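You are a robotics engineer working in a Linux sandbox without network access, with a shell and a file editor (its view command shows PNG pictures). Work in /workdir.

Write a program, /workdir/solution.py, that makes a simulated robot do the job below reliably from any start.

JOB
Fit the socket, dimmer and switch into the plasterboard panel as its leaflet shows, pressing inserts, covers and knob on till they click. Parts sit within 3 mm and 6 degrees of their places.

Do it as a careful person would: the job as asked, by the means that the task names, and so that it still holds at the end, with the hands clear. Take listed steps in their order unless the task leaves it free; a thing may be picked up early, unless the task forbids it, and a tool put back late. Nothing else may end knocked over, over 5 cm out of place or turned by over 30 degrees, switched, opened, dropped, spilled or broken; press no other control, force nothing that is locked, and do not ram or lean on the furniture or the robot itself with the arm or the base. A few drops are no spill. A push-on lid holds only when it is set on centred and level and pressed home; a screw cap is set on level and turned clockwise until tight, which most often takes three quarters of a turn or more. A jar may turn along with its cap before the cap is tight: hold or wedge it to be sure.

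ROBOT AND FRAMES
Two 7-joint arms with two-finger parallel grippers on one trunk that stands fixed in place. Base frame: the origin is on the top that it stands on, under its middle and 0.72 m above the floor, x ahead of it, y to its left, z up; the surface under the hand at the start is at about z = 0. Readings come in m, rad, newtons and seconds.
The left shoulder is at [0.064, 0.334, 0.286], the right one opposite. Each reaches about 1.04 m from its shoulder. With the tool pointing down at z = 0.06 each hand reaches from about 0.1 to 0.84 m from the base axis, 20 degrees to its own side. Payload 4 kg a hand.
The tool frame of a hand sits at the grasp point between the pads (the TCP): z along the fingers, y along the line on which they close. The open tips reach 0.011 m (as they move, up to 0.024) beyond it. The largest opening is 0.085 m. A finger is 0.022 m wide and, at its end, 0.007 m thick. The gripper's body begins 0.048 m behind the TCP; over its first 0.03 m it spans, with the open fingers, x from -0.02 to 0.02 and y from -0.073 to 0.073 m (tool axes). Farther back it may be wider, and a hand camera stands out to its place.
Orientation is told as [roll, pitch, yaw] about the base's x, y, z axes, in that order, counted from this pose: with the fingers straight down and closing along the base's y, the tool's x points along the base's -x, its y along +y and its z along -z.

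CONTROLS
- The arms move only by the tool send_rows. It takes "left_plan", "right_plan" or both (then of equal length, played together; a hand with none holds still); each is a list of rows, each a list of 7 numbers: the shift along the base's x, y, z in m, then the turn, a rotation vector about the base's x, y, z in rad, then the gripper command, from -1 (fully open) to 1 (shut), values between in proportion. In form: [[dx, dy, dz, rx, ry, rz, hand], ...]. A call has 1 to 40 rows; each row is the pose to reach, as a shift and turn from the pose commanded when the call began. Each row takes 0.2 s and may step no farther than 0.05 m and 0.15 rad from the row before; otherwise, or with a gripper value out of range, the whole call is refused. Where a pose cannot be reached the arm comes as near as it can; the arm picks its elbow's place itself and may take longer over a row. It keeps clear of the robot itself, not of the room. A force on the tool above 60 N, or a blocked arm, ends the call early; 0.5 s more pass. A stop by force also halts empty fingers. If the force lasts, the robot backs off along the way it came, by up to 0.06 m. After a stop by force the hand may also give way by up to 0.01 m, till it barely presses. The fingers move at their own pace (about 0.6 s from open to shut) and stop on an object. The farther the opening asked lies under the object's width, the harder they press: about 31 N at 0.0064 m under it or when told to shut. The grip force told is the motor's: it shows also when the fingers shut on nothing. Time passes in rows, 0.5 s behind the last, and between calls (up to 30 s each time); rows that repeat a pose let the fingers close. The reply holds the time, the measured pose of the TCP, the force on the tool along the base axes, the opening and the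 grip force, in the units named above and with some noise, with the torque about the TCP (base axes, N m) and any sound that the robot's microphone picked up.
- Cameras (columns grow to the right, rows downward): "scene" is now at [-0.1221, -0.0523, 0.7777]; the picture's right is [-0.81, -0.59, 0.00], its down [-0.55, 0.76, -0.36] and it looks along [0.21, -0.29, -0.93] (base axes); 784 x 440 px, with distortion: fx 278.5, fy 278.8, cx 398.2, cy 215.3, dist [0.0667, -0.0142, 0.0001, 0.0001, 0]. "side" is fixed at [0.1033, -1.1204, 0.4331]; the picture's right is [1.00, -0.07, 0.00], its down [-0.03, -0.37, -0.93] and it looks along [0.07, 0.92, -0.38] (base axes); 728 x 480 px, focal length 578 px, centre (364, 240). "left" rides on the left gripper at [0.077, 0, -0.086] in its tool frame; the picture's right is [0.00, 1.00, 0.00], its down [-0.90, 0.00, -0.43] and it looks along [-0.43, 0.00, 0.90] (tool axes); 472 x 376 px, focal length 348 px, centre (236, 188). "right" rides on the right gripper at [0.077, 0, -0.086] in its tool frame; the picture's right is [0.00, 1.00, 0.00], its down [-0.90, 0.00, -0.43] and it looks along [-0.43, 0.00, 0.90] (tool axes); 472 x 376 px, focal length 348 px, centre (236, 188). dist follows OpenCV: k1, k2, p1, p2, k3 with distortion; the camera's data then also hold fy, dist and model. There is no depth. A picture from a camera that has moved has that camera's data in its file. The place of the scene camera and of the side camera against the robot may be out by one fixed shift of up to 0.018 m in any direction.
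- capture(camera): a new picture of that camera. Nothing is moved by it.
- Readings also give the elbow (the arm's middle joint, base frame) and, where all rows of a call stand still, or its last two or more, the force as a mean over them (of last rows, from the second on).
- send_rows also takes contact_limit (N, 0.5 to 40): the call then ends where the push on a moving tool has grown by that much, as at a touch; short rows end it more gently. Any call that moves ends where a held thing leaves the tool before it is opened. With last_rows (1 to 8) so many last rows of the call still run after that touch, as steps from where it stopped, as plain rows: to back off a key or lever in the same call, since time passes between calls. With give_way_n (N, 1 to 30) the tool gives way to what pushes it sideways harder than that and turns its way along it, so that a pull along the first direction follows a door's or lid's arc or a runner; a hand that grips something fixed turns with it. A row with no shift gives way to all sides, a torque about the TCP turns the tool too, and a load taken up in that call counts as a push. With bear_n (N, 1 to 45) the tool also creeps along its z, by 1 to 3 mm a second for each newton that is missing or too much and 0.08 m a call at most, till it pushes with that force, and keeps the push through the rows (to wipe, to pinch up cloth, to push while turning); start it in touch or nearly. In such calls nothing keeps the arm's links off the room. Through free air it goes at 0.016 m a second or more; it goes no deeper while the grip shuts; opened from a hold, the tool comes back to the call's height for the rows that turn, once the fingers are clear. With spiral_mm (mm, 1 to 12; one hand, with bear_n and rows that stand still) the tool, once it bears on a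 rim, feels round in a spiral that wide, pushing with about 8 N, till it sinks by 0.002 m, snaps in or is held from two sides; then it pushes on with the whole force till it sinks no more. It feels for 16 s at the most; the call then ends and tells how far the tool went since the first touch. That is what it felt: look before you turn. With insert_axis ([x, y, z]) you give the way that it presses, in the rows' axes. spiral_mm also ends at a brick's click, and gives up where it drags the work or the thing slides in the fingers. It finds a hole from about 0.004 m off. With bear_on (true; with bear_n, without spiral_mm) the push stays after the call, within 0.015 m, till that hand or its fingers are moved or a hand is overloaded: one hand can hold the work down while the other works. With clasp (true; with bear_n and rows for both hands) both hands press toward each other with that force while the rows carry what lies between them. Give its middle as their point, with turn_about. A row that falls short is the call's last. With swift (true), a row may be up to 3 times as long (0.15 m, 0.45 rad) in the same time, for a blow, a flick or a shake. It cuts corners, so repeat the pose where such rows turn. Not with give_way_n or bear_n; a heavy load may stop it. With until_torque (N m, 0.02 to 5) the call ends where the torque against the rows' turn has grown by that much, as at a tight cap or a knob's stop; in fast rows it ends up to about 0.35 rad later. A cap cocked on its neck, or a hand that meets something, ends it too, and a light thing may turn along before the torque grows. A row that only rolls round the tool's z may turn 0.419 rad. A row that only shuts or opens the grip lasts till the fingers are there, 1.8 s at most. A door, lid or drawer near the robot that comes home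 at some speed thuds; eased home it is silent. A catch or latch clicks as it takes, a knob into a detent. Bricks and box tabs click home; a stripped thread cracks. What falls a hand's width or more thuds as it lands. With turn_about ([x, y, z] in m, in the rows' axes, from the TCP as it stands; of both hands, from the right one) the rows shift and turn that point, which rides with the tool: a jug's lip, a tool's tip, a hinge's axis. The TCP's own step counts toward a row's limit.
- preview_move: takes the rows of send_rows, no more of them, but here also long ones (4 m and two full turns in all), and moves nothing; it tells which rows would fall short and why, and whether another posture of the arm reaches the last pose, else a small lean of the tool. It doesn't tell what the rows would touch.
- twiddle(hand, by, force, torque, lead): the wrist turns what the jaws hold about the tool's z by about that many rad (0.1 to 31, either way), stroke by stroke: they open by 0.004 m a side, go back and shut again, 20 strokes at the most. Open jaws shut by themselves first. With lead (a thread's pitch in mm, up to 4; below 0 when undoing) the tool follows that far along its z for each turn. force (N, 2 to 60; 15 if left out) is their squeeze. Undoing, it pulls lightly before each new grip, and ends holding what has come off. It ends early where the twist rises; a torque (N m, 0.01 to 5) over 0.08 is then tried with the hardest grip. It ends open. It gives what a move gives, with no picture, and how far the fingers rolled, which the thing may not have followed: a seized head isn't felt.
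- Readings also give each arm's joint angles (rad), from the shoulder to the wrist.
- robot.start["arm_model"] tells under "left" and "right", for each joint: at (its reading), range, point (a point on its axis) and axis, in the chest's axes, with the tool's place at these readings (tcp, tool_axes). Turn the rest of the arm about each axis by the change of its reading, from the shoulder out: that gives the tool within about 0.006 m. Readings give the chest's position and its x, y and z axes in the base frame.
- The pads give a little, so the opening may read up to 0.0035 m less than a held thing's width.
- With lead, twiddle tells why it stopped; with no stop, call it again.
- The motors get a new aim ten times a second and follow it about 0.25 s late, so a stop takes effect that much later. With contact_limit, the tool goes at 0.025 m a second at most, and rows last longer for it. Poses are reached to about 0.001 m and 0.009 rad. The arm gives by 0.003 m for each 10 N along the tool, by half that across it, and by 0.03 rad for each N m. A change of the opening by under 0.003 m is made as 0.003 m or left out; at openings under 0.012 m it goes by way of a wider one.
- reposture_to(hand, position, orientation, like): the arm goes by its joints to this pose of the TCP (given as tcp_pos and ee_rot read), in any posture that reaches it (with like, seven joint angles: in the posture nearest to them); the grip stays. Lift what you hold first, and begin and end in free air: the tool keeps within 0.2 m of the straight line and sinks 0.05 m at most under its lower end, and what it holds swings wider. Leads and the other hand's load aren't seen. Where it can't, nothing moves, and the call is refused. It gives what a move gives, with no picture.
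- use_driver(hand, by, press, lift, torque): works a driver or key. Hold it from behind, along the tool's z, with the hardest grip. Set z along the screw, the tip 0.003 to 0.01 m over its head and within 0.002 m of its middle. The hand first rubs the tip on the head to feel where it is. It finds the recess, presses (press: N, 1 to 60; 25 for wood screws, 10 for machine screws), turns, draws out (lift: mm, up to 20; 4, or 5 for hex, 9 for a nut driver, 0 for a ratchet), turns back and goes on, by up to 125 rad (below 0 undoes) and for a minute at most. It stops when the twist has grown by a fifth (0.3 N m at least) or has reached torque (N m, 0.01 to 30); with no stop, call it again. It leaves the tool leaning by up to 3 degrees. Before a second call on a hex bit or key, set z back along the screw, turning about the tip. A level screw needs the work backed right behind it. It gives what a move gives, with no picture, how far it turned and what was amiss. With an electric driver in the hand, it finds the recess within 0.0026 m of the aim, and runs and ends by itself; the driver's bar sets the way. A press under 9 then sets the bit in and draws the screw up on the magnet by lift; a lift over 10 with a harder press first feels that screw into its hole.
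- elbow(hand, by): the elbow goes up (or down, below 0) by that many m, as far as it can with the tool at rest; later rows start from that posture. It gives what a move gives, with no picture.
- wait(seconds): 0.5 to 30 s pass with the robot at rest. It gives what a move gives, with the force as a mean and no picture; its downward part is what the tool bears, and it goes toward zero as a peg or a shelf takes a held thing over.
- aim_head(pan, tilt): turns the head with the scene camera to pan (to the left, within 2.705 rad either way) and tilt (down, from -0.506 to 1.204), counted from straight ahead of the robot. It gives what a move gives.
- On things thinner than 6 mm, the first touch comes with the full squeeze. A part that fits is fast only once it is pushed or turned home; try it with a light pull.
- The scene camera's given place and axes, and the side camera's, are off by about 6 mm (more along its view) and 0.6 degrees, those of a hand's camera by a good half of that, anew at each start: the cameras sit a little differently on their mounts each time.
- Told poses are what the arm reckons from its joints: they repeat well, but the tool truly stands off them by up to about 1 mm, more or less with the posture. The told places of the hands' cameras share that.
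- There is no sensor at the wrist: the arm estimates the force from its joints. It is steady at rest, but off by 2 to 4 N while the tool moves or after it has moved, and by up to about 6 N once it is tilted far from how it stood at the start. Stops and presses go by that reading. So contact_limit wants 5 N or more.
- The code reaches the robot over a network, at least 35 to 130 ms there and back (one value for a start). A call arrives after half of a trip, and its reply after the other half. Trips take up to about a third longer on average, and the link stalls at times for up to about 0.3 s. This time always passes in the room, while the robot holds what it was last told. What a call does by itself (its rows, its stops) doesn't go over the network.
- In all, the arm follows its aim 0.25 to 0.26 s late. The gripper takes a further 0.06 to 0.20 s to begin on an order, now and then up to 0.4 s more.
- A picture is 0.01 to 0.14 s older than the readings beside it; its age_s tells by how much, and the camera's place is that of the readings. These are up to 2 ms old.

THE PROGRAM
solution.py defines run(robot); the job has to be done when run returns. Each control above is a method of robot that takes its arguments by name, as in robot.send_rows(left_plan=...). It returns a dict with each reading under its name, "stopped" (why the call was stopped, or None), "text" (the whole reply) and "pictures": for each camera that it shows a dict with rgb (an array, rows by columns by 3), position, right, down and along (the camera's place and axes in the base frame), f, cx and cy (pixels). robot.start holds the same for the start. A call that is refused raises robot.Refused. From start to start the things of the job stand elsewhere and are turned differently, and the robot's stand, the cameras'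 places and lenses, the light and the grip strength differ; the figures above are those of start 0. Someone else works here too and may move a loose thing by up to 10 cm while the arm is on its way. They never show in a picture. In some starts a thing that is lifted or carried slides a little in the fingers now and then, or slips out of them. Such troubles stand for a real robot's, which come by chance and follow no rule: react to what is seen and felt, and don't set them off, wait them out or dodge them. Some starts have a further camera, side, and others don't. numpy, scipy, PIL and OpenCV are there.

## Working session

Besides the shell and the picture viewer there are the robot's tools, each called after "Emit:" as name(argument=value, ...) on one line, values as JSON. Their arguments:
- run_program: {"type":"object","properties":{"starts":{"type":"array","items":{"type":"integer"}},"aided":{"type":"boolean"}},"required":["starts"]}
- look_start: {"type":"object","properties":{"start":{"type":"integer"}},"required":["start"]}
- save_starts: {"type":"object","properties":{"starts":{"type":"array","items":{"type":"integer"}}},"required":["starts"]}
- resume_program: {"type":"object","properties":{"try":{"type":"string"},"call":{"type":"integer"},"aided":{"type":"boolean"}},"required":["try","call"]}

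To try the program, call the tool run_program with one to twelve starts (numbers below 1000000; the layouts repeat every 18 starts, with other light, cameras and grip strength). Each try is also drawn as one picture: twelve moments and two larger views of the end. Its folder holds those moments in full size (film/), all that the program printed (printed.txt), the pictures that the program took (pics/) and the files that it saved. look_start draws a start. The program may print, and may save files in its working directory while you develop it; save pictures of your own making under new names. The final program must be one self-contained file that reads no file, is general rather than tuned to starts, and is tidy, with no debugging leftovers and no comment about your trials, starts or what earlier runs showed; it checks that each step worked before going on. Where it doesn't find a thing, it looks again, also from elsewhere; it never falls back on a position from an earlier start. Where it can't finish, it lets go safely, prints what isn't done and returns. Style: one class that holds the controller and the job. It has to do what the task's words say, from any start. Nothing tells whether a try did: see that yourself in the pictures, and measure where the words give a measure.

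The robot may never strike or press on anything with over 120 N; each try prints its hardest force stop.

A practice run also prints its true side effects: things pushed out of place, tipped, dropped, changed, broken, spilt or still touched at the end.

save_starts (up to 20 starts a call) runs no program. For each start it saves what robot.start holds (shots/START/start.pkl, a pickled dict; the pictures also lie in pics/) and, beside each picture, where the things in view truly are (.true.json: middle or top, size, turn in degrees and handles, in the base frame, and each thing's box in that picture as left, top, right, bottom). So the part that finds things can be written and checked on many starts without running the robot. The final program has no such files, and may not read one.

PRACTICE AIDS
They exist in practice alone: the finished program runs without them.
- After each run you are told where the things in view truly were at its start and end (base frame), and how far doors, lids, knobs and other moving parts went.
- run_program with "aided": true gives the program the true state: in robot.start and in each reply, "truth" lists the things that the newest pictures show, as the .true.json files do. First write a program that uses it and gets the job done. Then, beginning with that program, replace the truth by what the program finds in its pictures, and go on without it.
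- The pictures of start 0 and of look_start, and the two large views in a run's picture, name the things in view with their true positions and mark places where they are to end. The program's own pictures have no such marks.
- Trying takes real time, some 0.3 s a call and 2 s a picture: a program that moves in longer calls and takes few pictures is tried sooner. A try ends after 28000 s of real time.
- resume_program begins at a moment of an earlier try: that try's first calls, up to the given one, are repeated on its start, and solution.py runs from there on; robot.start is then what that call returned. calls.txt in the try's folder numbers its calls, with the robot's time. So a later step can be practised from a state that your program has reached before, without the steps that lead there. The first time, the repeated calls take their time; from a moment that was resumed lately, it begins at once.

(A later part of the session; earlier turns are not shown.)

```bash
cd /workdir; sed -n 420,915p src/d_job.py
```

```text
        point, share = most_novel([view], form, points)
        if guesses or share > 0.2:
            self.study(form, middle_of(form, guesses[0])[:3, 3] if guesses else point, guesses)

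    def find(self, form, seat):
        """Looks about, first where a part was lost, till a loose one of that shape is known."""
        if self.lost is not None:
            lost, self.lost = self.lost, None
            self.park()
            self.search(form, seat, lost[:3, 3] * (1, 1, 0))
        gangs = carried(self.panel, np.outer(GANGS, (1, 0, 0)))
        for place in [*self.round_panel(0.22, 7), *gangs, *self.round_panel(0.42, 10),
                      *self.round_panel(0.12, 5), *self.round_panel(0.32, 9)]:
            if any(part.form is form for part in self.loose):
                return
            self.search(form, seat, place)
        raise LookupError("a part was not found")

    def measure(self, view, part):
        """Corrects the pose of a loose part from a view, and tells whether the view shows it."""
        level = (0.0003, 0.002, 0.002) if standing(part.pose) else (0.0015, 0.02, 0.02)
        spread = (0.002, 0.002, *level, 0.03 if part.form.period else 1e-4)
        fit = fit_edges(view, part.form, part.pose, spread, screens=self.assembly())
        if fit is None or fit.support < 0.55:
            self.forget(part)
            self.phantoms.append(part.pose)
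            self.lost = part.pose
            return False
        part.pose, part.view = fit.pose, view
        return True

    def fit_held(self, view, spread):
        """A fit of the part in the fingers; the spread is in the jaws' level axes."""
        tool = self.tool()
        axes = shifted(*carried(tool, np.array([0, 0, fingertip(self.opening())])), heading(tool))
        fit = fit_edges(view, self.held.form, tool @ self.held.pose, spread, axes)
        if fit is None:
            raise RuntimeError("it was not seen in the fingers")
        fit.pose = np.linalg.inv(tool) @ fit.pose
        return fit

    def drift(self, view, guides, seat, part):
        """The small move from where the guides are thought to be to where a view shows them.

        The part is one that stands in front of them.  With too little in sight, there is no move.
        """
        edges = np.vstack([np.c_[carried(guide.pose, guide.form.edges[:, :3]),
                                 guide.form.edges[:, 3:] @ guide.pose[:3, :3].T]
                           for guide in guides])
        fit = fit_edges(view, SimpleNamespace(edges=edges, solids=(), chamfer=0), np.eye(4),
                        DRIFTED, seat, [*self.assembly(), part])
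        return fit.pose if fit and fit.support > 0.6 and len(fit.points) > 60 else np.eye(4)

    # Planning

    def maps(self, without=None):
        return [self.obstacles(margin, without) for margin in (0.0, 0.004, 0.012)]

    def effort(self, tool, maps, gap):
        """A cost for working at a pose: for the arm's reach and for things in the hand's way."""
        hovers = raised(tool, HOVER), backed(tool, HOVER)
        strain = self.strain(tool) + max(map(self.strain, hovers))
        if strain == np.inf:
            return strain
        points = carried(tool, hand_points(min(gap, FULL_OPENING)))
        depths = np.array([max(-clearance(heights, points), 0) for heights in maps])
        return strain + (depths > 0.001) @ (3, 4, 0.3) + depths @ (40, 20, 2)

    def habit(self, tool):
        """A cost for a grasp that has failed before, and a gain for the one that is at hand."""
        return (2 * sum(within(tool, failed, 0.015, 0.3) for failed in self.failed_grasps)
                - 0.3 * within(self.aim, backed(tool, HOVER), 0.012, 0.2))

    def vacant(self, part, poses, margin=0.024):
        """Those of the poses at which a part would have bare bench under and round it."""
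        heights, body = self.obstacles(margin, without=part), skin(part.form.solids)
        return [pose for pose in poses if height_at(heights, carried(pose, body)).max() < 0.01]

    def free_spots(self, part):
        """Poses on the bare bench, in reach and near the panel, where a part can be put down."""
        poses = [shifted(*place, heading(part.pose)) for radius in np.arange(0.12, 0.42, 0.02)
                 for place in self.round_panel(radius, 60)]
        spots = []
        for spot in self.vacant(part, poses, 0.044) + self.vacant(part, poses):
            if (0.28 < apart(self.shoulders[self.hand], spot) < 0.64
                    and not any(within(spot, other, 0.06, 1) for other in spots)):
                spots.append(spot)
        return spots[:16]

    def plans(self, part, seat):
        """The ways to take a part to its seat or, if all are poor, to a spot for a better grip."""
        form, maps, ways = part.form, self.maps(part), holds(part.form.grips)

        def efforts(pose, play):
            return np.array([self.effort(pose @ hold.grasp, maps, hold.grip.width + play)
                             for hold in ways])

        prices = np.array([1.5 * abs(hold.lean) + 10 * np.hypot(*hold.grip.frame[:2, 3])
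                           for hold in ways])
        suits = np.where([hold.grip.seats and abs(hold.lean) < 0.36 for hold in ways], 0, np.inf)
        habits = [self.habit(part.pose @ hold.grasp) for hold in ways]
        taking = efforts(part.pose, 0.018) + prices + habits
        standoff = max(form.floor + 0.003 - form.home - form.grips[0].frame[2, 3], 0)
        turn = heading(part.pose) - heading(seat)
        turns = [turn - wrap(turn, form.repeat)] if form.repeat else ROUND
        goals = [seat @ shifted(yaw=turn) for turn in turns]
        leaving = [efforts(raised(goal, standoff), 0.006) + suits for goal in goals]
        if self.unchecked or (taking + leaving).min() > 2:
            onward = prices + np.min(leaving, axis=0)
            for spot in self.free_spots(part):
                there = efforts(spot, 0.018)
                goals.append(spot)
                leaving.append(there + (there + onward).min() + 1)
        for number, goal in enumerate(goals):
            for hold, cost in zip(ways, taking + leaving[number]):
                yield Plan(cost, part, hold, goal, number < len(turns))

    def rightings(self, part):
        """The ways to begin setting a fallen part on its feet, which may take several grips."""
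        form, maps = part.form, self.maps(part)
        ways = holds(form.tilters, STEEP_LEANS)

        def efforts(pose):
            tools, gap = [pose @ hold.grasp for hold in ways], ways[0].grip.width + 0.018
            return np.array([self.effort(tool, maps, gap) + 0.3 * tool[2, 0] ** 2
                             for tool in tools])

        side = form.lying if part.pose[2, 2] > -0.4 else np.pi / 2
        rests = [resting(form, nudge([0, 0, 0, tilt, 0, 0]))
                 for tilt in (0, -0.3, 0.3, -side, side, np.pi)]
        goals = self.vacant(part, [spot @ shifted(yaw=turn) @ rest for spot in self.free_spots(part)
                                   for turn in ROUND[::2] for rest in rests])
        if not goals:
            return
        levelness = np.array([[goal[2, 2]] for goal in goals])
        upright = levelness > 0.9
        table = np.array([efforts(goal) for goal in goals]) + 5 * (1 - levelness) * upright
        leaving = np.where(upright, table, np.inf)
        for _ in range(3):
            onward = (table + leaving.min(axis=0)).min(axis=1, keepdims=True)
            leaving = table + np.where(upright, 0, 1 + onward)
        for turn in form.alike:
            spin = shifted(yaw=turn)
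            for way, effort, costs in zip(ways, efforts(part.pose @ spin), leaving.T):
                hold = way._replace(grasp=spin @ way.grasp)
                taking = effort + self.habit(part.pose @ hold.grasp)
                for best in np.argsort(costs)[:3]:
                    yield Plan(taking + costs[best], part, hold, goals[best] @ spin.T, False)

    def shoves(self, part):
        """The ways to drag a part that is hemmed in into the open, under the shut fingers."""
        maps, middle = self.maps(part), middle_of(part.form, part.pose)[:3, 3]
        level = np.linalg.inv(part.pose) @ shifted(*middle)
        steps = np.vstack([circle(0.12, corners=16), circle(0.2, corners=16)])
        for margin, price in ((0.044, 6), (0.024, 6.5)):
            for goal in self.vacant(part, [shifted(*step) @ part.pose for step in steps], margin):
                if middle[2] < 0.04 and self.vacant(part, [(part.pose + goal) / 2], 0.0):
                    for hold in holds(grips(0.0, 0.0, ROUND, side=level), [0.0]):
                        tools = [pose @ hold.grasp for pose in (part.pose, goal)]
                        cost = sum(self.effort(tool, maps, 0.0) for tool in tools)
                        cost += price + self.habit(tools[0]) + 3 * apart(middle, goal)
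                        yield Plan(cost, part, hold, goal, False)

    def choose(self, form, seat):
        """The best plan for any loose part of that shape; one on the panel comes first."""
        self.find(form, seat)
        plans = []
        for part in self.loose:
            if part.form is form:
                ways = self.plans(part, seat) if part.pose[2, 2] > 0.98 else self.rightings(part)
                ways = [plan for plan in ways if not (plan.final and self.unchecked)]
                if all(plan.cost > 6 for plan in ways):
                    ways += self.shoves(part)
                plans += [plan for plan in ways if plan.cost < np.inf]
        plans.sort(key=lambda plan: plan.cost - 10 * (middle_of(form, plan.part.pose)[2, 3] > 0.04))
        for plan in plans[:40]:
            if self.feasible([plan.part.pose @ plan.hold.grasp, plan.goal @ plan.hold.grasp]):
                return plan
        raise RuntimeError("it is out of reach")

    # Handling

    def approach(self, form, seat):
        """Brings the open hand over a part, following it if it has moved; returns the plan."""
        view = None
        for _ in range(7):
            plan = self.choose(form, seat)
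            hover = backed(plan.part.pose @ plan.hold.grasp, HOVER)
            if view and plan.part.view is view and within(self.aim, hover, 0.012, 0.2):
                return plan
            self.gap = FULL_OPENING
            self.failed_grasps.append(plan.part.pose @ plan.hold.grasp)
            self.travel(hover)
            self.failed_grasps.pop()
            view = self.look()
            self.take_stock(view)
            if any(part is plan.part for part in self.loose):
                self.measure(view, plan.part)
        raise RuntimeError("it was not where it had been seen")

    def close_on(self, part, hold):
        self.forget(part)
        self.set_gap(0.0)
        if abs(self.opening() - hold.grip.width) > 0.003:
            self.lost = part.pose
            raise RuntimeError("the fingers did not close on it")
        self.held = thing(part.form, np.linalg.inv(hold.grasp), hold=hold, origin=part.pose)

    def pick_up(self, plan):
        part, grip = plan.part, plan.hold.grip
        tips = shifted(z=fingertip(grip.width))
        self.gap = min(grip.width + 0.018, FULL_OPENING)
        self.failed_grasps.append(part.pose @ plan.hold.grasp)
        for distance in (0.017, 0.0):
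            self.line_up(backed(part.pose @ plan.hold.grasp, distance), tips)
            if not self.measure(self.look(), part):
                raise RuntimeError("it was not between the fingers")
        self.close_on(part, plan.hold)
        self.failed_grasps.pop()
        self.skyline[cv2.dilate(relief([part]), disc(0.012)) > 0] = 0
        self.rise(0.03)

    def shove(self, plan):
        self.failed_grasps.append(plan.part.pose @ plan.hold.grasp)
        self.set_gap(0.0)
        self.line_up(raised(self.failed_grasps[-1], HOVER), shifted(z=fingertip(0.0)))
        if not self.lower(fingertip(0.0) + 0.004):
            self.rise(-0.002)
        self.straight(plan.goal @ np.linalg.inv(plan.part.pose) @ self.aim, 0.004, contact_limit=15)
        self.rise(HOVER)
        self.forget(plan.part)
        self.lost = plan.goal

    def backdrop(self, over):
        """A pose to the side of this one, where the held part shows against the bare bench."""
        maps, clutter = self.maps(), self.obstacles(0.05)

        def cost(pose):
            eye, middle = carried(pose, np.array([CAMERA, self.held.pose[:3, 3]]))
            ground = middle + (middle - eye) * middle[2] / (eye[2] - middle[2])
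            busy = height_at(clutter, ground) > 0.005
            return self.effort(pose, maps, self.held.hold.grip.width) + busy

        return min((shifted(x, y) @ over for radius in (0.12, 0.18, 0.24)
                    for x, y in circle(2 * radius, corners=12)), key=cost)

    def sight(self, seat):
        """From over the seat, measures the held part and its place; returns the seat as seen."""
        held, form = self.held, self.held.form
        over = raised(seat, form.entry + 0.018)
        self.travel(over @ np.linalg.inv(held.pose))
        view = self.look()
        fit = self.fit_held(view, FIRM)
        if fit.support < 0.85 or not within(fit.pose, held.pose, 0.0018, 0.025):
            self.travel(self.backdrop(self.aim))
            view = self.look()
            held.pose = max((self.fit_held(view, spread) for spread in (FIRM, SLID)),
                            key=lambda fit: fit.support).pose
            fit = self.fit_held(view, FIRM)
            if fit.support < 0.66:
                raise RuntimeError("it was not seen in the fingers")
            self.travel(over @ np.linalg.inv(fit.pose))
            view = self.look()
        held.pose = fit.pose
        guides = [part for part in self.fitted if part.form is SHAPES.get(form.guide)]
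        part = thing(form, self.tool() @ held.pose)
        return self.drift(view, guides or self.assembly(), seat, part) @ seat

    def wiggle(self):
        """Rubs round in a small circle, bearing down lightly."""
        middle = raised(self.aim, self.tool()[2, 3] - self.aim[2, 3] - 0.0025)
        self.follow([middle, *(shifted(x, y) @ middle for diameter in (0.002, 0.0034)
                               for x, y in circle(diameter, corners=10)), middle, middle])

    def spiral(self):
        self.follow([self.aim] * 5, bear_n=10, spiral_mm=4, insert_axis=[0, 0, -1])

    def lower_in(self, seat):
        """Lowers the held part into its seat till it or the fingers touch; tells if it went in."""
        form, goal = self.held.form, seat @ np.linalg.inv(self.held.pose)
        self.line_up(raised(goal, form.mouth + 0.003), self.held.pose)
        for search in (None, self.wiggle, self.spiral):
            if search:
                search()
            self.lower(goal[2, 3] - 0.004)
            if self.tool()[2, 3] < goal[2, 3] + form.inside:
                return True
        return False

    def let_go(self):
        self.held = None
        self.set_gap(self.opening() + 0.0075)

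    def regrip(self, part):
        """Takes a part that rests in its seat so high up that it can go home in the fingers."""
        maps = self.maps()
        self.loose.append(part)
        hold = min(holds(part.form.regrips), key=lambda hold: 3 * abs(hold.lean) + self.effort(
            raised(part.pose @ hold.grasp, 0.002), maps, hold.grip.width + 0.006))
        tool, reach = part.pose @ hold.grasp, fingertip(hold.grip.width)
        self.travel(raised(tool, 0.03))
        self.line_up(raised(tool, 0.002), shifted(z=reach))
        self.lower(self.aim[2, 3] - 0.012, stride=0.001)
        self.rise(reach - fingertip(self.opening()) + 0.0025)
        self.close_on(part, hold)

    def turn_round(self, axes, turn):
        self.straight(axes @ shifted(yaw=turn) @ np.linalg.inv(axes) @ self.aim)

    def set_square(self, seat):
        """Turns the held part in its seat till a view shows it square."""
        for _ in range(3):
            seen = self.tool() @ self.fit_held(self.look(), SPUN).pose
            turn = offset(seen, seat)[5]
            if abs(turn) < 0.008:
                return
            self.turn_round(seat, turn)

    def twist_box(self, pose, turn):
        """Presses the fingertips on the rim of a wall box in its hole, and turns it by them."""
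        above = self.aim
        self.set_gap(0.055)
        self.lower(BOARD_TOP)
        self.rise(-0.002)
        self.turn_round(pose, turn)
        self.rise(0.01)
        self.straight(above, 0.01)
        self.set_gap(FULL_OPENING)

    def clicked(self):
        """Whether a snap was heard, and no pop after it."""
        return self.sounds.rfind("snap") > self.sounds.rfind("pop")

    def put_in(self, nominal):
        form = self.held.form
        self.sounds = ""
        for _ in range(3):
            seat = self.sight(nominal)
            if self.lower_in(seat):
                break
            self.rise(form.entry + 0.01 - form.mouth)
        else:
            self.lost = nominal
            raise RuntimeError("it did not go in")
        if form.spins and not self.clicked():
            self.set_square(seat)
        if form.regrips and not self.clicked():
            self.let_go()
            self.rise(0.03)
            self.regrip(thing(form, seat))
        for force in (22, 30, 38):
            if form.clicks and not self.clicked():
                self.lower(self.aim[2, 3] - 0.03, force, 0.0015)
        self.let_go()
        self.rise(0.045)
        self.set_gap(FULL_OPENING)
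        self.inspect(thing(form, nominal))

    def examine(self, part):
        """The part as a view shows it, and how far it is off its place, which is its given pose."""
        view, form = self.look(), part.form
        seat = self.drift(view, self.assembly(), part.pose, part) @ part.pose
        spread = (0.0015, 0.0015, 0.002, 0.02, 0.02, 0.03 if form.period else 1e-4)
        fit = fit_edges(view, form, seat, spread, screens=self.assembly())
        if fit is None or fit.support < 0.6:
            self.lost = part.pose
            raise RuntimeError("it was not seen in its place")
        pose = turned_by_marks([view], form, fit.pose)
        return thing(form, pose, view=view), offset(seat, pose)

    def settle(self, part):
        """The part as it is seen, and whether that is in place; a wall box is turned till it is."""
        form = part.form
        for twists in itertools.count():
            seen, (x, y, z, _, _, turn) = self.examine(part)
            home = np.hypot(x, y) < 0.003 and z < min(form.inside, 0.003) and abs(turn) < form.play
            if home or form is not WALL_BOX or twists == 3:
                return seen, home
            self.twist_box(seen.pose, -turn)

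    def inspect(self, part):
        """Counts a part as fitted if it clicked, where it should, and a view shows it in place."""
        seen, home = self.settle(part)
        if not home or part.form.clicks and not self.clicked():
            self.loose.append(seen)
            raise RuntimeError("it is not home")
        self.fitted.append(part)

    def visit_box(self, seat):
        maps = self.maps()
        tools = [raised(seat @ hold.grasp, 0.014) for hold in holds(WALL_BOX.grips, LEANS[:7])]
        self.gap = FULL_OPENING
        self.travel(raised(min(tools, key=lambda tool: self.effort(tool, maps, 0.06)), 0.043))

    def check_boxes(self):
        """Once nothing lies on the panel, sees to open boxes that a falling part may have hit."""
        while self.unchecked and not any(self.on_panel(part.pose[:3, 3]) for part in self.loose):
            box = self.unchecked.pop()
            self.visit_box(box.pose)
            self.settle(box)

    def adopt_box(self, seat):
        """Sees to a wall box that has fallen into this hole by itself; tells if there is one."""
        sunk = [part for part in self.loose
                if part.form is WALL_BOX and within(part.pose, seat, 0.012, 4)]
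        if sunk:
            self.visit_box(seat)
            self.forget(*sunk)
            self.inspect(thing(WALL_BOX, seat))
        return bool(sunk)

    def put_down(self, spot):
        form, goal = self.held.form, spot @ np.linalg.inv(self.held.pose)
        self.travel(raised(goal, 0.03))
        self.lower(goal[2, 3] - 0.003)
        self.let_go()
        self.straight(backed(self.aim, HOVER), 0.01)
        if standing(spot):
            self.loose.append(thing(form, spot))
            return
        self.park()
        if not self.study(form, middle_of(form, spot)[:3, 3], [spot]):
            self.lost = spot

    def recover(self):
        """Frees the hand after a step has gone wrong, and puts down what it holds."""
        if not self.held:
            self.set_gap(self.opening() + 0.008 if self.opening() > 0.02 else self.gap)
        self.rise(max(0.16 - self.aim[2, 3], 0))
        if self.held:
            part = thing(self.held.form, self.tool() @ self.held.pose)
            maps, gap = self.maps(), self.held.hold.grip.width + 0.006
            grasp = np.linalg.inv(self.held.pose)
            spots = [self.held.origin, *self.free_spots(part)]
            self.put_down(min(spots, key=lambda spot: self.effort(spot @ grasp, maps, gap)))
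        self.park()

    # The job

    def prepare(self):
        """Finds the panel, and takes the nearest hand whose camera shows it well."""
        for hand in HANDS:
            self.use(hand)
            self.park()
        for _ in filter(self.locate_panel, self.overviews()):
            for hand in sorted(HANDS, key=lambda hand: apart(self.shoulders[hand], self.panel)):
                self.use(hand)
                if self.survey():
                    return
                self.park()
        raise LookupError("the panel was not found")

    def fit(self, kind, gang):
        """Fits one part, starting afresh after each trouble."""
        form, troubled = SHAPES[kind], False
        seat = self.panel @ shifted(GANGS[gang], 0, form.home)
        for _ in range(ATTEMPTS):
            try:
                if troubled or self.flipped():
                    self.recover()
                    troubled = False
                self.find(form, seat)
                if self.adopt_box(seat):
                    return
                self.check_boxes()
                plan = self.approach(form, seat)
                if not plan.hold.grip.width:
                    self.shove(plan)
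                    continue
                self.pick_up(plan)
                if plan.final:
                    self.put_in(plan.goal)
                    return
                self.put_down(plan.goal)
            except (RuntimeError, self.robot.Refused) as trouble:
                print(f"{kind}: {trouble}")
                troubled = True
        raise RuntimeError(f"{kind}: given up")

    def assemble(self):
        self.prepare()
        for step in STEPS:
            self.fit(*step)

    def work(self):
        for stage in (self.assemble, self.recover):
            try:
                stage()
            except (RuntimeError, LookupError, self.robot.Refused) as trouble:
                print(trouble)
        if len(self.fitted) < len(STEPS):
            print("Not fitted:", ", ".join(kind for kind, _ in STEPS[len(self.fitted):]))


def run(robot):
    Fitter(robot).work()
```

```bash
cd /workdir; cat src/a_head.py src/b_shapes.py
```

```text
"""Fits a socket, a dimmer and a switch into a plasterboard panel.

The order is the leaflet's: wall boxes, inserts, frame, covers, knob.  Things are
found by their colours and then measured by fitting their edges in the pictures.
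Lengths are in metres, and poses are 4 x 4 matrices in the base frame.
"""
import contextlib
import functools
import itertools
from collections import namedtuple
from types import SimpleNamespace

import cv2
import numpy as np
from scipy.ndimage import gaussian_filter, map_coordinates
from scipy.optimize import least_squares
from scipy.spatial.transform import Rotation

HANDS = ("left", "right")
WOOD, PALE, DARK, GREEN, ORANGE, BLUE, OTHER, BARE = 1, 2, 4, 8, 16, 32, 64, 128
GREY = PALE | DARK
ANY = 127
BENCH_TINTS = np.linspace((0.03, 0.19, 5.0), (0.29, 0.37, 5.0), 13)

BOARD_TOP = 0.056
PITCH = 0.071
FULL_OPENING = 0.085
WRIST, FOREARM, UPPER_ARM = 0.3096, 0.314, 0.421
CAMERA = np.array([0.077, 0.0, -0.086])
DOWN = np.diag([-1.0, 1.0, -1.0, 1.0])
LEANS = (0.0, *np.outer((0.07, 0.14, 0.21, 0.28, 0.35, 0.48, 0.6), (-1, 1)).flat)
STEEP_LEANS = np.arange(-12, 13) * 0.115
HOVER = 0.065
ATTEMPTS = 20
PARKED = (-0.6, 0.1, 0.0, 1.7, 0.0, 1.35, 0.0)

# How far a part may be off, along and about three axes, when its edges are fitted.
FIRM = (0.0015, 0.0005, 0.001, 0.005, 0.02, 0.01)
SLID = (0.006, 0.001, 0.006, 0.02, 0.15, 0.03)
SPUN = (0.001, 0.0005, 0.001, 0.005, 0.01, 0.05)
DRIFTED = (0.0007, 0.0007, 0.0002, 0.001, 0.001, 0.004)

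CELL = 0.004
MAP_CORNER = np.array([-0.4, -1.1])
MAP_SIZE = (350, 550)
MAP_LEVELS = (0.0, 0.015, 0.03, 0.05, 0.075, 0.1, 0.13, 0.16, 0.2, 0.24)
TALLEST = 0.28
CARRY_LEVELS = (0.06, 0.078, 0.098, 0.115, 0.145, 0.18, 0.23, TALLEST + 0.02)

# A grasp is the tool's pose in the thing's frame.  A final plan's goal is on the panel.
Hold = namedtuple("Hold", "grip lean grasp")
Plan = namedtuple("Plan", "cost part hold goal final")


# Geometry

def wrap(angle, period=2 * np.pi):
    return (angle + period / 2) % period - period / 2


def shifted(x=0.0, y=0.0, z=0.0, yaw=0.0):
    cos, sin = np.cos(yaw), np.sin(yaw)
    return np.array([[cos, -sin, 0, x], [sin, cos, 0, y], [0, 0, 1, z], [0, 0, 0, 1]])


def nudge(step):
    """The pose made of a shift (first three numbers) and a rotation vector."""
    pose = shifted(*step[:3])
    pose[:3, :3] = Rotation.from_rotvec(step[3:]).as_matrix()
    return pose


def offset(start, end):
    """The shift and the turn, along and about the base's axes, from one pose to another."""
    turn = Rotation.from_matrix(end[:3, :3] @ start[:3, :3].T).as_rotvec()
    return np.r_[end[:3, 3] - start[:3, 3], turn]


def moved(pose, step):
    result = nudge(step) @ pose
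    result[:3, 3] = pose[:3, 3] + step[:3]
    return result


def within(start, end, distance, angle):
    step = offset(start, end)
    return np.linalg.norm(step[:3]) < distance and np.linalg.norm(step[3:]) < angle


def apart(point, pose):
    """The level distance between a point and a pose."""
    return np.linalg.norm(point[:2] - pose[:2, 3])


def raised(pose, height):
    return shifted(z=height) @ pose


def tool_pose(point, yaw, lean, roll=0.0):
    """The tool pointing down, but for a lean about the line on which the fingers close."""
    return shifted(*point, yaw) @ nudge([0, 0, 0, roll, 0, 0]) @ nudge([0, 0, 0, 0, lean, 0]) @ DOWN


def backed(tool, distance):
    return tool @ shifted(z=-distance)


def carried(pose, points):
    return points @ pose[:3, :3].T + pose[:3, 3]


def heading(pose):
    return np.arctan2(-pose[0, 1], pose[1, 1])


def circle(diameter, x=0.0, y=0.0, corners=24):
    angles = np.arange(corners) * 2 * np.pi / corners
    return np.c_[np.cos(angles), np.sin(angles)] * diameter / 2 + (x, y)


def rectangle(length, width=None, x=0.0, y=0.0):
    half = np.array([length, width or length]) / 2
    return np.array([[-1, -1], [1, -1], [1, 1], [-1, 1]]) * half + (x, y)


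def rim(outline, z, spacing=0.003):
    """Points along an outline at a height, each followed by its tangent."""
    rows = []
    for start, end in zip(outline, np.roll(outline, -1, axis=0)):
        length = np.linalg.norm(end - start)
        count = max(1, round(length / spacing))
        for share in (np.arange(count) + 0.5) / count:
            rows.append([*(start + share * (end - start)), z, *((end - start) / length), 0])
    return np.array(rows)


def strokes(edges, length):
    """For points with tangents, the two ends of a short line through each."""
    return edges[:, None, :3] + edges[:, None, 3:] * [[-length / 2], [length / 2]]


def dots(outline, z, spacing=0.012):
    return rim(outline, z, spacing)[:, :3]


def ring(diameter, z, count=8, x=0.0):
    return np.c_[circle(diameter, x, corners=count), np.full(count, z)]


def skin(solids):
    """Points along the upper and lower edges of prisms."""
    return np.vstack([dots(outline, z, 0.008) for outline, *ends in solids for z in ends])


def lattice(steps, heights):
    return np.array(list(itertools.product(steps, steps, heights)))


def corners(solid):
    outline, bottom, top = solid
    return np.array([[*corner, z] for corner in outline for z in (bottom, top)])


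def hidden(points, eye, pose, solid):
    """Which of the points a convex prism hides from the eye."""
    outline, bottom, top = solid
    sides = np.roll(outline, -1, axis=0) - outline
    normals = np.c_[sides[:, 1], -sides[:, 0]] / np.linalg.norm(sides, axis=1, keepdims=True)
    limits = np.r_[(normals * outline).sum(axis=1), top, -bottom] - 0.0004
    normals = np.r_[np.c_[normals, np.zeros(len(normals))], [[0, 0, 1], [0, 0, -1]]]
    back = np.linalg.inv(pose)
    start = carried(back, points) @ normals.T - limits
    rate = carried(back, eye) @ normals.T - limits - start
    crossing = -start / np.where(np.abs(rate) < 1e-9, 1e-9, rate)
    enters = np.where(rate < 0, crossing, 0).max(axis=1)
    return enters < np.where(rate < 0, 1, crossing).min(axis=1)


def fingertip(opening):
    """How far the fingertips reach beyond the TCP."""
    return np.sqrt(0.0571 ** 2 - (opening / 2 - 0.0049) ** 2) - 0.0325


def finger_solids(opening):
    """The pads and knuckles, in the tool frame."""
    tip = fingertip(opening)
    pieces = ((0.022, 0.008, 0.0, 0.019), (0.022, 0.014, 0.019, 0.038),
              (0.038, 0.033, 0.038, 0.07))
    return [(rectangle(wide, thick, y=side * (opening + thick) / 2), tip - far, tip - near)
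            for wide, thick, near, far in pieces for side in (-1, 1)]


@functools.lru_cache(None)
def hand_points(opening):
    """Points on the fingers, the gripper, its camera and the wrist, in the tool frame."""
    return skin([*finger_solids(opening),
                 (rectangle(0.04, max(opening + 0.062, 0.125)), -0.1, -0.048),
                 (rectangle(0.1, 0.09, x=-0.01), -0.16, -0.075),
                 (rectangle(0.04, x=0.08), -0.12, -0.078),
                 (rectangle(0.09, x=0.045), -0.17, -0.13),
                 (circle(0.1, corners=12), -0.25, -0.2),
                 (circle(0.14, corners=12), -0.35, -0.3)])


def wrist_radii(rise):
    """The nearest to the shoulder and the farthest that the wrist goes at ease, at that rise."""
    folded = max(0.258 ** 2 - rise ** 2, 0) ** 0.5
    upright = max(FOREARM ** 2 - (UPPER_ARM - rise) ** 2, 0) ** 0.5 + 0.015
    return max(folded, upright), max(0.71 ** 2 - rise ** 2, 0) ** 0.5


def holds(grips, leans=LEANS):
    """Each grip at each lean."""
    result = []
    for grip, lean in itertools.product(grips, leans):
        tips = tool_pose((0, 0, 0.011 * abs(np.sin(lean))), grip.turn, lean)
        result.append(Hold(grip, lean, grip.frame @ backed(tips, fingertip(grip.width))))
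    return result


def resting(form, pose):
    """The pose, raised or lowered till the thing lies on the bench."""
    return raised(pose, -min(carried(pose, corners(solid))[:, 2].min() for solid in form.solids))


def standing(pose):
    """Whether a thing at that pose stands on its feet on the bench."""
    return pose[2, 2] > 0.998 and pose[2, 3] < 0.003


def middle_of(form, pose):
    return pose @ shifted(z=form.height / 2)


def cells(points):
    indices = np.rint((points[..., :2] - MAP_CORNER) / CELL).astype(int)
    return indices.clip(0, np.array(MAP_SIZE) - 1)


def height_at(heights, points):
    return heights[tuple(np.moveaxis(cells(points), -1, 0))]


def disc(radius):
    return cv2.getStructuringElement(cv2.MORPH_ELLIPSE, (2 * round(radius / CELL) + 1,) * 2)


def relief(parts):
    """The map of the heights of these parts."""
    prisms = [carried(part.pose, corners(solid)) for part in parts for solid in part.form.solids]
    heights = np.zeros(MAP_SIZE, np.float32)
    for prism in sorted(prisms, key=lambda prism: prism[:, 2].max()):
        outline = cv2.convexHull(np.int32(cells(prism)[:, ::-1]))
        cv2.fillConvexPoly(heights, outline, float(prism[:, 2].max()))
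    return heights


def clearance(heights, points):
    """How far the lowest of the points stays above a map of heights."""
    return (points[:, 2] - height_at(heights, points)).min()


# The things of the job

def shape(solids, edges, spots, period, **handling):
    """A kind of thing, with its origin in the middle of its underside and its x along the panel.

    solids   convex prisms: (outline, bottom, top)
    edges    what a fit follows
    spots    (points, colours, least share of them); the first hold however it is turned
    period   the turn after which its outline is the same, 0 if it is round
    chamfer  how far beside the edges they may show
    marks    edges that tell its turn where its outline does not, and the turns to try
    under    more edges, for when it has fallen over
    alike    the turns, short of half a circle, after which its body is the same
    lying    its tilt about its x when it lies on its side
    grips    the ways in which the jaws can hold it
    tilters  grips from above and below, along its x, by which it is set on its feet
    regrips  grips so high up that it can go all the way home in the jaws
    home     its height on the panel
    entry    the height above home at which it may first touch,
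    mouth    at which it has to be in line,
    inside   and below which it is in
    floor    the height of what lies under the fingertips there
    guide    the part that it is lined up with, if not the whole panel
    repeat   the turn after which it fits its place again, 0 if any turn will do
    play     how far it may end turned
    clicks   whether it clicks home
    spins    whether it can turn in the fingers on its way in
    """
    defaults = {"chamfer": 0.0, "marks": None, "under": np.empty((0, 6)), "lying": np.pi / 2,
                "alike": SQUARE[:2] if period else ROUND[:8], "regrips": (), "guide": None,
                "repeat": period, "play": 0.06, "clicks": True, "spins": False}
    return SimpleNamespace(solids=solids, edges=np.vstack(edges), spots=spots, period=period,
                           height=max(top for *_, top in solids), **{**defaults, **handling})


def grips(width, height, turns, places=((0, 0),), seats=True, side=np.eye(4)):
    """Grips by the jaws' gap, the fingertips' place and their turn; not all suit the panel."""
    frames = [shifted(*place, height) @ side for place in places]
    return [SimpleNamespace(width=width, frame=frame, turn=turn, seats=seats)
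            for frame in frames for turn in turns]


def tilters(width, from_above, from_below, places=((0, 0),)):
    return [*grips(width, from_above, SQUARE[1::2], places),
            *grips(width, from_below, SQUARE[1::2], places, side=DOWN)]


def thing(form, pose, merit=2.0, view=None, **more):
    """A shape at a pose, with the merit of its fit and the view that it was last measured in."""
    return SimpleNamespace(form=form, pose=pose, merit=merit, view=view, **more)


def insert(boss, top, details, spots, period, turns, extra=(), **handling):
    body, plate = rectangle(0.04), rectangle(0.070)
    return shape(
        [(rectangle(0.036), 0, 0.002), (body, 0.002, 0.02), (circle(0.054), 0.02, 0.028),
         (plate, 0.028, 0.0289), (boss, 0.0289, top), *extra],
        [rim(plate, 0.0289), rim(boss, top), rim(boss, 0.0293, 0.006), *details],
        [*spots, (dots(rectangle(0.063), 0.029), GREY, 0.7),
         (dots(rectangle(0.077), 0.029), ANY - GREY, 0.5),
         (dots(rectangle(0.09), 0.015), WOOD, 0.3)],
        period, grips=grips(0.044, 0.0305, turns), tilters=tilters(0.07, 0.016, 0.037), lying=1.04,
        under=np.vstack([rim(body, 0.002), rim(rectangle(0.036), 0)]),
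        home=0.0297, entry=0.028, mouth=0.028, inside=0.025, floor=BOARD_TOP, play=0.019,
        **handling)


def cover(detail, spots, period, **handling):
    face = rectangle(0.0549)
    return shape(
        [(face, 0, 0.014)], [rim(face, 0.014), rim(face, 0, 0.009), detail],
        [(ring(0.046, 0.014), PALE, 0.8), *spots, (dots(rectangle(0.049), 0.014), PALE, 0.8),
         (dots(rectangle(0.061), 0.014), ANY - PALE, 0.5),
         (dots(rectangle(0.075), 0.007), WOOD, 0.3)],
        period, grips=grips(0.055, 0.006, SQUARE), regrips=grips(0.055, 0.0103, SQUARE),
        tilters=tilters(0.055, 0.006, 0.011),
        under=np.vstack([rim(face, 0, 0.005), rim(rectangle(0.045), 0)]),
        home=0.059, mouth=0.009, inside=0.006, floor=0.068, guide="frame", **handling)


SQUARE = np.arange(4) * np.pi / 2
ROUND = np.arange(16) * np.pi / 8
GANGS = (-PITCH, 0.0, PITCH)
BOARD = rectangle(0.300, 0.140)
LABEL_Y = -0.0562
PIN_HOLES = np.vstack([rim(circle(0.005, x, corners=12), 0.03) for x in (-0.0095, 0.0095)])
KNOCK_OUTS = np.vstack([rim(circle(0.015, *middle, corners=16), 0.003)
                        for middle in rectangle(0.026)])
SWITCH_STRIPE = rim(rectangle(0.0304, 0.0122), 0.0405, 0.002)
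ROCKER_STRIPE = rim(rectangle(0.021, 0.0038), 0.0143, 0.0015)

PANEL = shape(
    [(BOARD, 0, BOARD_TOP), (rectangle(0.34, 0.14), 0, 0.012)],
    [rim(BOARD, BOARD_TOP, 0.005), *(rim(circle(0.068, x), BOARD_TOP) for x in GANGS),
     *(rim(rectangle(0.060, 0.0153, x, LABEL_Y), BOARD_TOP, 0.004) for x in GANGS)],
    [(ring(0.12, BOARD_TOP, 16), GREEN, 0.25),
     (np.vstack([ring(0.056, BOARD_TOP, x=x) for x in GANGS]), ANY - GREEN, 0.7),
     (dots(rectangle(0.284, 0.084, y=0.001), BOARD_TOP, 0.03), GREEN, 0.7),
     (dots(rectangle(0.28, 0.01, y=-LABEL_Y), BOARD_TOP, 0.04), GREEN, 0.7),
     (dots(rectangle(0.19, 0.008, y=LABEL_Y), BOARD_TOP, 0.02), ANY - GREEN, 0.4),
     (dots(rectangle(0.32, 0.16), BOARD_TOP, 0.04), ANY - GREEN, 0.7)], 2 * np.pi)

PLAIN_BOARD = SimpleNamespace(solids=[(rectangle(0.294, 0.134), BOARD_TOP, BOARD_TOP)])
HOLES_AND_LABELS = SimpleNamespace(solids=[
    (outline, BOARD_TOP, BOARD_TOP) for x in GANGS
    for outline in (circle(0.072, x), rectangle(0.064, 0.019, x, LABEL_Y))])

SHAPES = {
    "wall box": shape(
        [(circle(0.0675), 0, 0.046), (circle(0.0705), 0.046, 0.047)],
        [rim(circle(0.0707, corners=48), 0.047), rim(circle(0.0619, corners=48), 0.047),
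         rim(circle(0.068), 0.003, 0.009)],
        [(ring(0.05, 0.047, 12), ORANGE, 0.45), (ring(0.03, 0.047), ORANGE | OTHER, 0.7),
         (ring(0.058, 0.047, 16), ORANGE | OTHER, 0.7),
         (ring(0.061, 0.003, 16), ORANGE | OTHER, 0.5),
         (ring(0.082, 0.047, 16), ANY - ORANGE - OTHER, 0.35), (ring(0.1, 0.024, 16), WOOD, 0.3)],
        0, marks=(KNOCK_OUTS, np.arange(-30, 30) * np.pi / 120),
        under=rim(circle(0.0675, corners=48), 0.003),
        grips=grips(0.067, 0.035, ROUND), tilters=tilters(0.067, 0.035, 0.022),
        home=0.0103, entry=0.046, mouth=0.046, inside=0.043, floor=BOARD_TOP, repeat=np.pi / 2,
        clicks=False),
    "socket insert": insert(
        circle(0.0443, corners=32), 0.0401, [rim(circle(0.0382, corners=32), 0.0401)],
        [(np.vstack([ring(0.041, 0.04), ring(0.008, 0.04)]), GREY, 0.75)],
        np.pi, ROUND, marks=(PIN_HOLES, SQUARE[:2]), spins=True),
    "dimmer insert": insert(
        rectangle(0.0441), 0.0383, [], [(ring(0.032, 0.038), BLUE, 0.7)],
        np.pi / 2, SQUARE, [(circle(0.006, corners=8), 0.038, 0.055)]),
    "switch insert": insert(
        rectangle(0.0441), 0.0384, [SWITCH_STRIPE],
        [(ring(0.005, 0.04, 4), ORANGE, 0.7), (dots(rectangle(0.024, 0.005), 0.04), ORANGE, 0.7),
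         (dots(rectangle(0.036, 0.026), 0.04), GREY, 0.7)],
        np.pi, SQUARE, marks=(SWITCH_STRIPE, SQUARE[:2])),
    "frame": shape(
        [*((rectangle(0.223, 0.0122, y=y), 0, 0.012) for y in (-0.0344, 0.0344)),
         *((rectangle(0.0122, 0.081, x=x), 0, 0.012) for x in (-0.1054, 0.1054)),
         *((rectangle(0.0144, 0.081, x=x), 0, 0.012) for x in (-PITCH / 2, PITCH / 2))],
        [rim(rectangle(0.223, 0.081), 0.0119, 0.004),
         *(rim(rectangle(0.0566, x=x), 0.0119, 0.004) for x in GANGS)],
        [(ring(0.075, 0.012, 12), PALE, 0.5),
         (np.vstack([ring(0.04, 0.012, x=x) for x in GANGS]), ANY - PALE, 0.6),
         *((dots(rectangle(0.069, x=x), 0.012, 0.015), PALE, 0.72) for x in GANGS),
         (dots(rectangle(0.232, 0.09), 0.012, 0.03), ANY - PALE, 0.6)],
        np.pi, alike=[0.0], tilters=tilters(0.0144, 0.003, 0.009, [(-0.0355, 0), (0.0355, 0)]),
        under=np.vstack([rim(rectangle(0.223, 0.081), 0), rim(rectangle(0.2147, 0.0727), 0)]),
        grips=[*grips(0.081, 0.003, SQUARE[::2], [(x, 0) for x in (0, -0.02, 0.02, -0.036, 0.036)]),
               *grips(0.0122, 0.003, SQUARE[::2], [(0, -0.0344), (0, 0.0344)], seats=False)],
        home=BOARD_TOP, entry=0.03, mouth=0.0027, inside=0.0007, floor=BOARD_TOP, clicks=False),
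    "socket cover": cover(
        rim(circle(0.0384, corners=32), 0.0139), [(ring(0.026, 0.014), ANY - PALE, 0.7)],
        np.pi / 2, entry=0.012),
    "dimmer cover": cover(
        rim(circle(0.0088, corners=16), 0.014),
        [(ring(0.017, 0.014, 12), PALE, 0.9), (ring(0.003, 0.014, 4), ANY - PALE - ORANGE, 0.5)],
        np.pi / 2, entry=0.026),
    "switch rocker": cover(
        ROCKER_STRIPE,
        [(dots(rectangle(0.02, 0.014), 0.014, 0.02)[::2], PALE, 0.9),
         (dots(rectangle(0.018, 0.0005), 0.014, 0.005), ORANGE | WOOD | OTHER, 0.6)],
        np.pi, marks=(ROCKER_STRIPE, SQUARE[:2]), entry=0.012),
    "knob": shape(
        [(circle(0.035), 0, 0.015), (circle(0.0329), 0.015, 0.016)],
        [rim(circle(0.0332, corners=48), 0.016), rim(circle(0.036, corners=10), 0, 0.02)],
        [(np.vstack([ring(0.012, 0.016), ring(0.028, 0.016)]), GREY, 0.85),
         (ring(0.04, 0.016, 16), ANY - PALE, 0.7), (ring(0.056, 0.008, 16), WOOD, 0.5)],
        0, chamfer=0.0005,
        under=np.vstack([rim(circle(0.0355, corners=48), 0), rim(circle(0.0063, corners=12), 0)]),
        grips=grips(0.035, 0.005, ROUND), tilters=tilters(0.035, 0.005, 0.012),
        home=0.0737, entry=0.011, mouth=0.011, inside=0.008, floor=0.073),
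}

WALL_BOX = SHAPES["wall box"]
STEPS = (("wall box", 0), ("wall box", 1), ("wall box", 2),
         ("socket insert", 0), ("dimmer insert", 1), ("switch insert", 2), ("frame", 1),
         ("socket cover", 0), ("dimmer cover", 1), ("switch rocker", 2), ("knob", 1))
```

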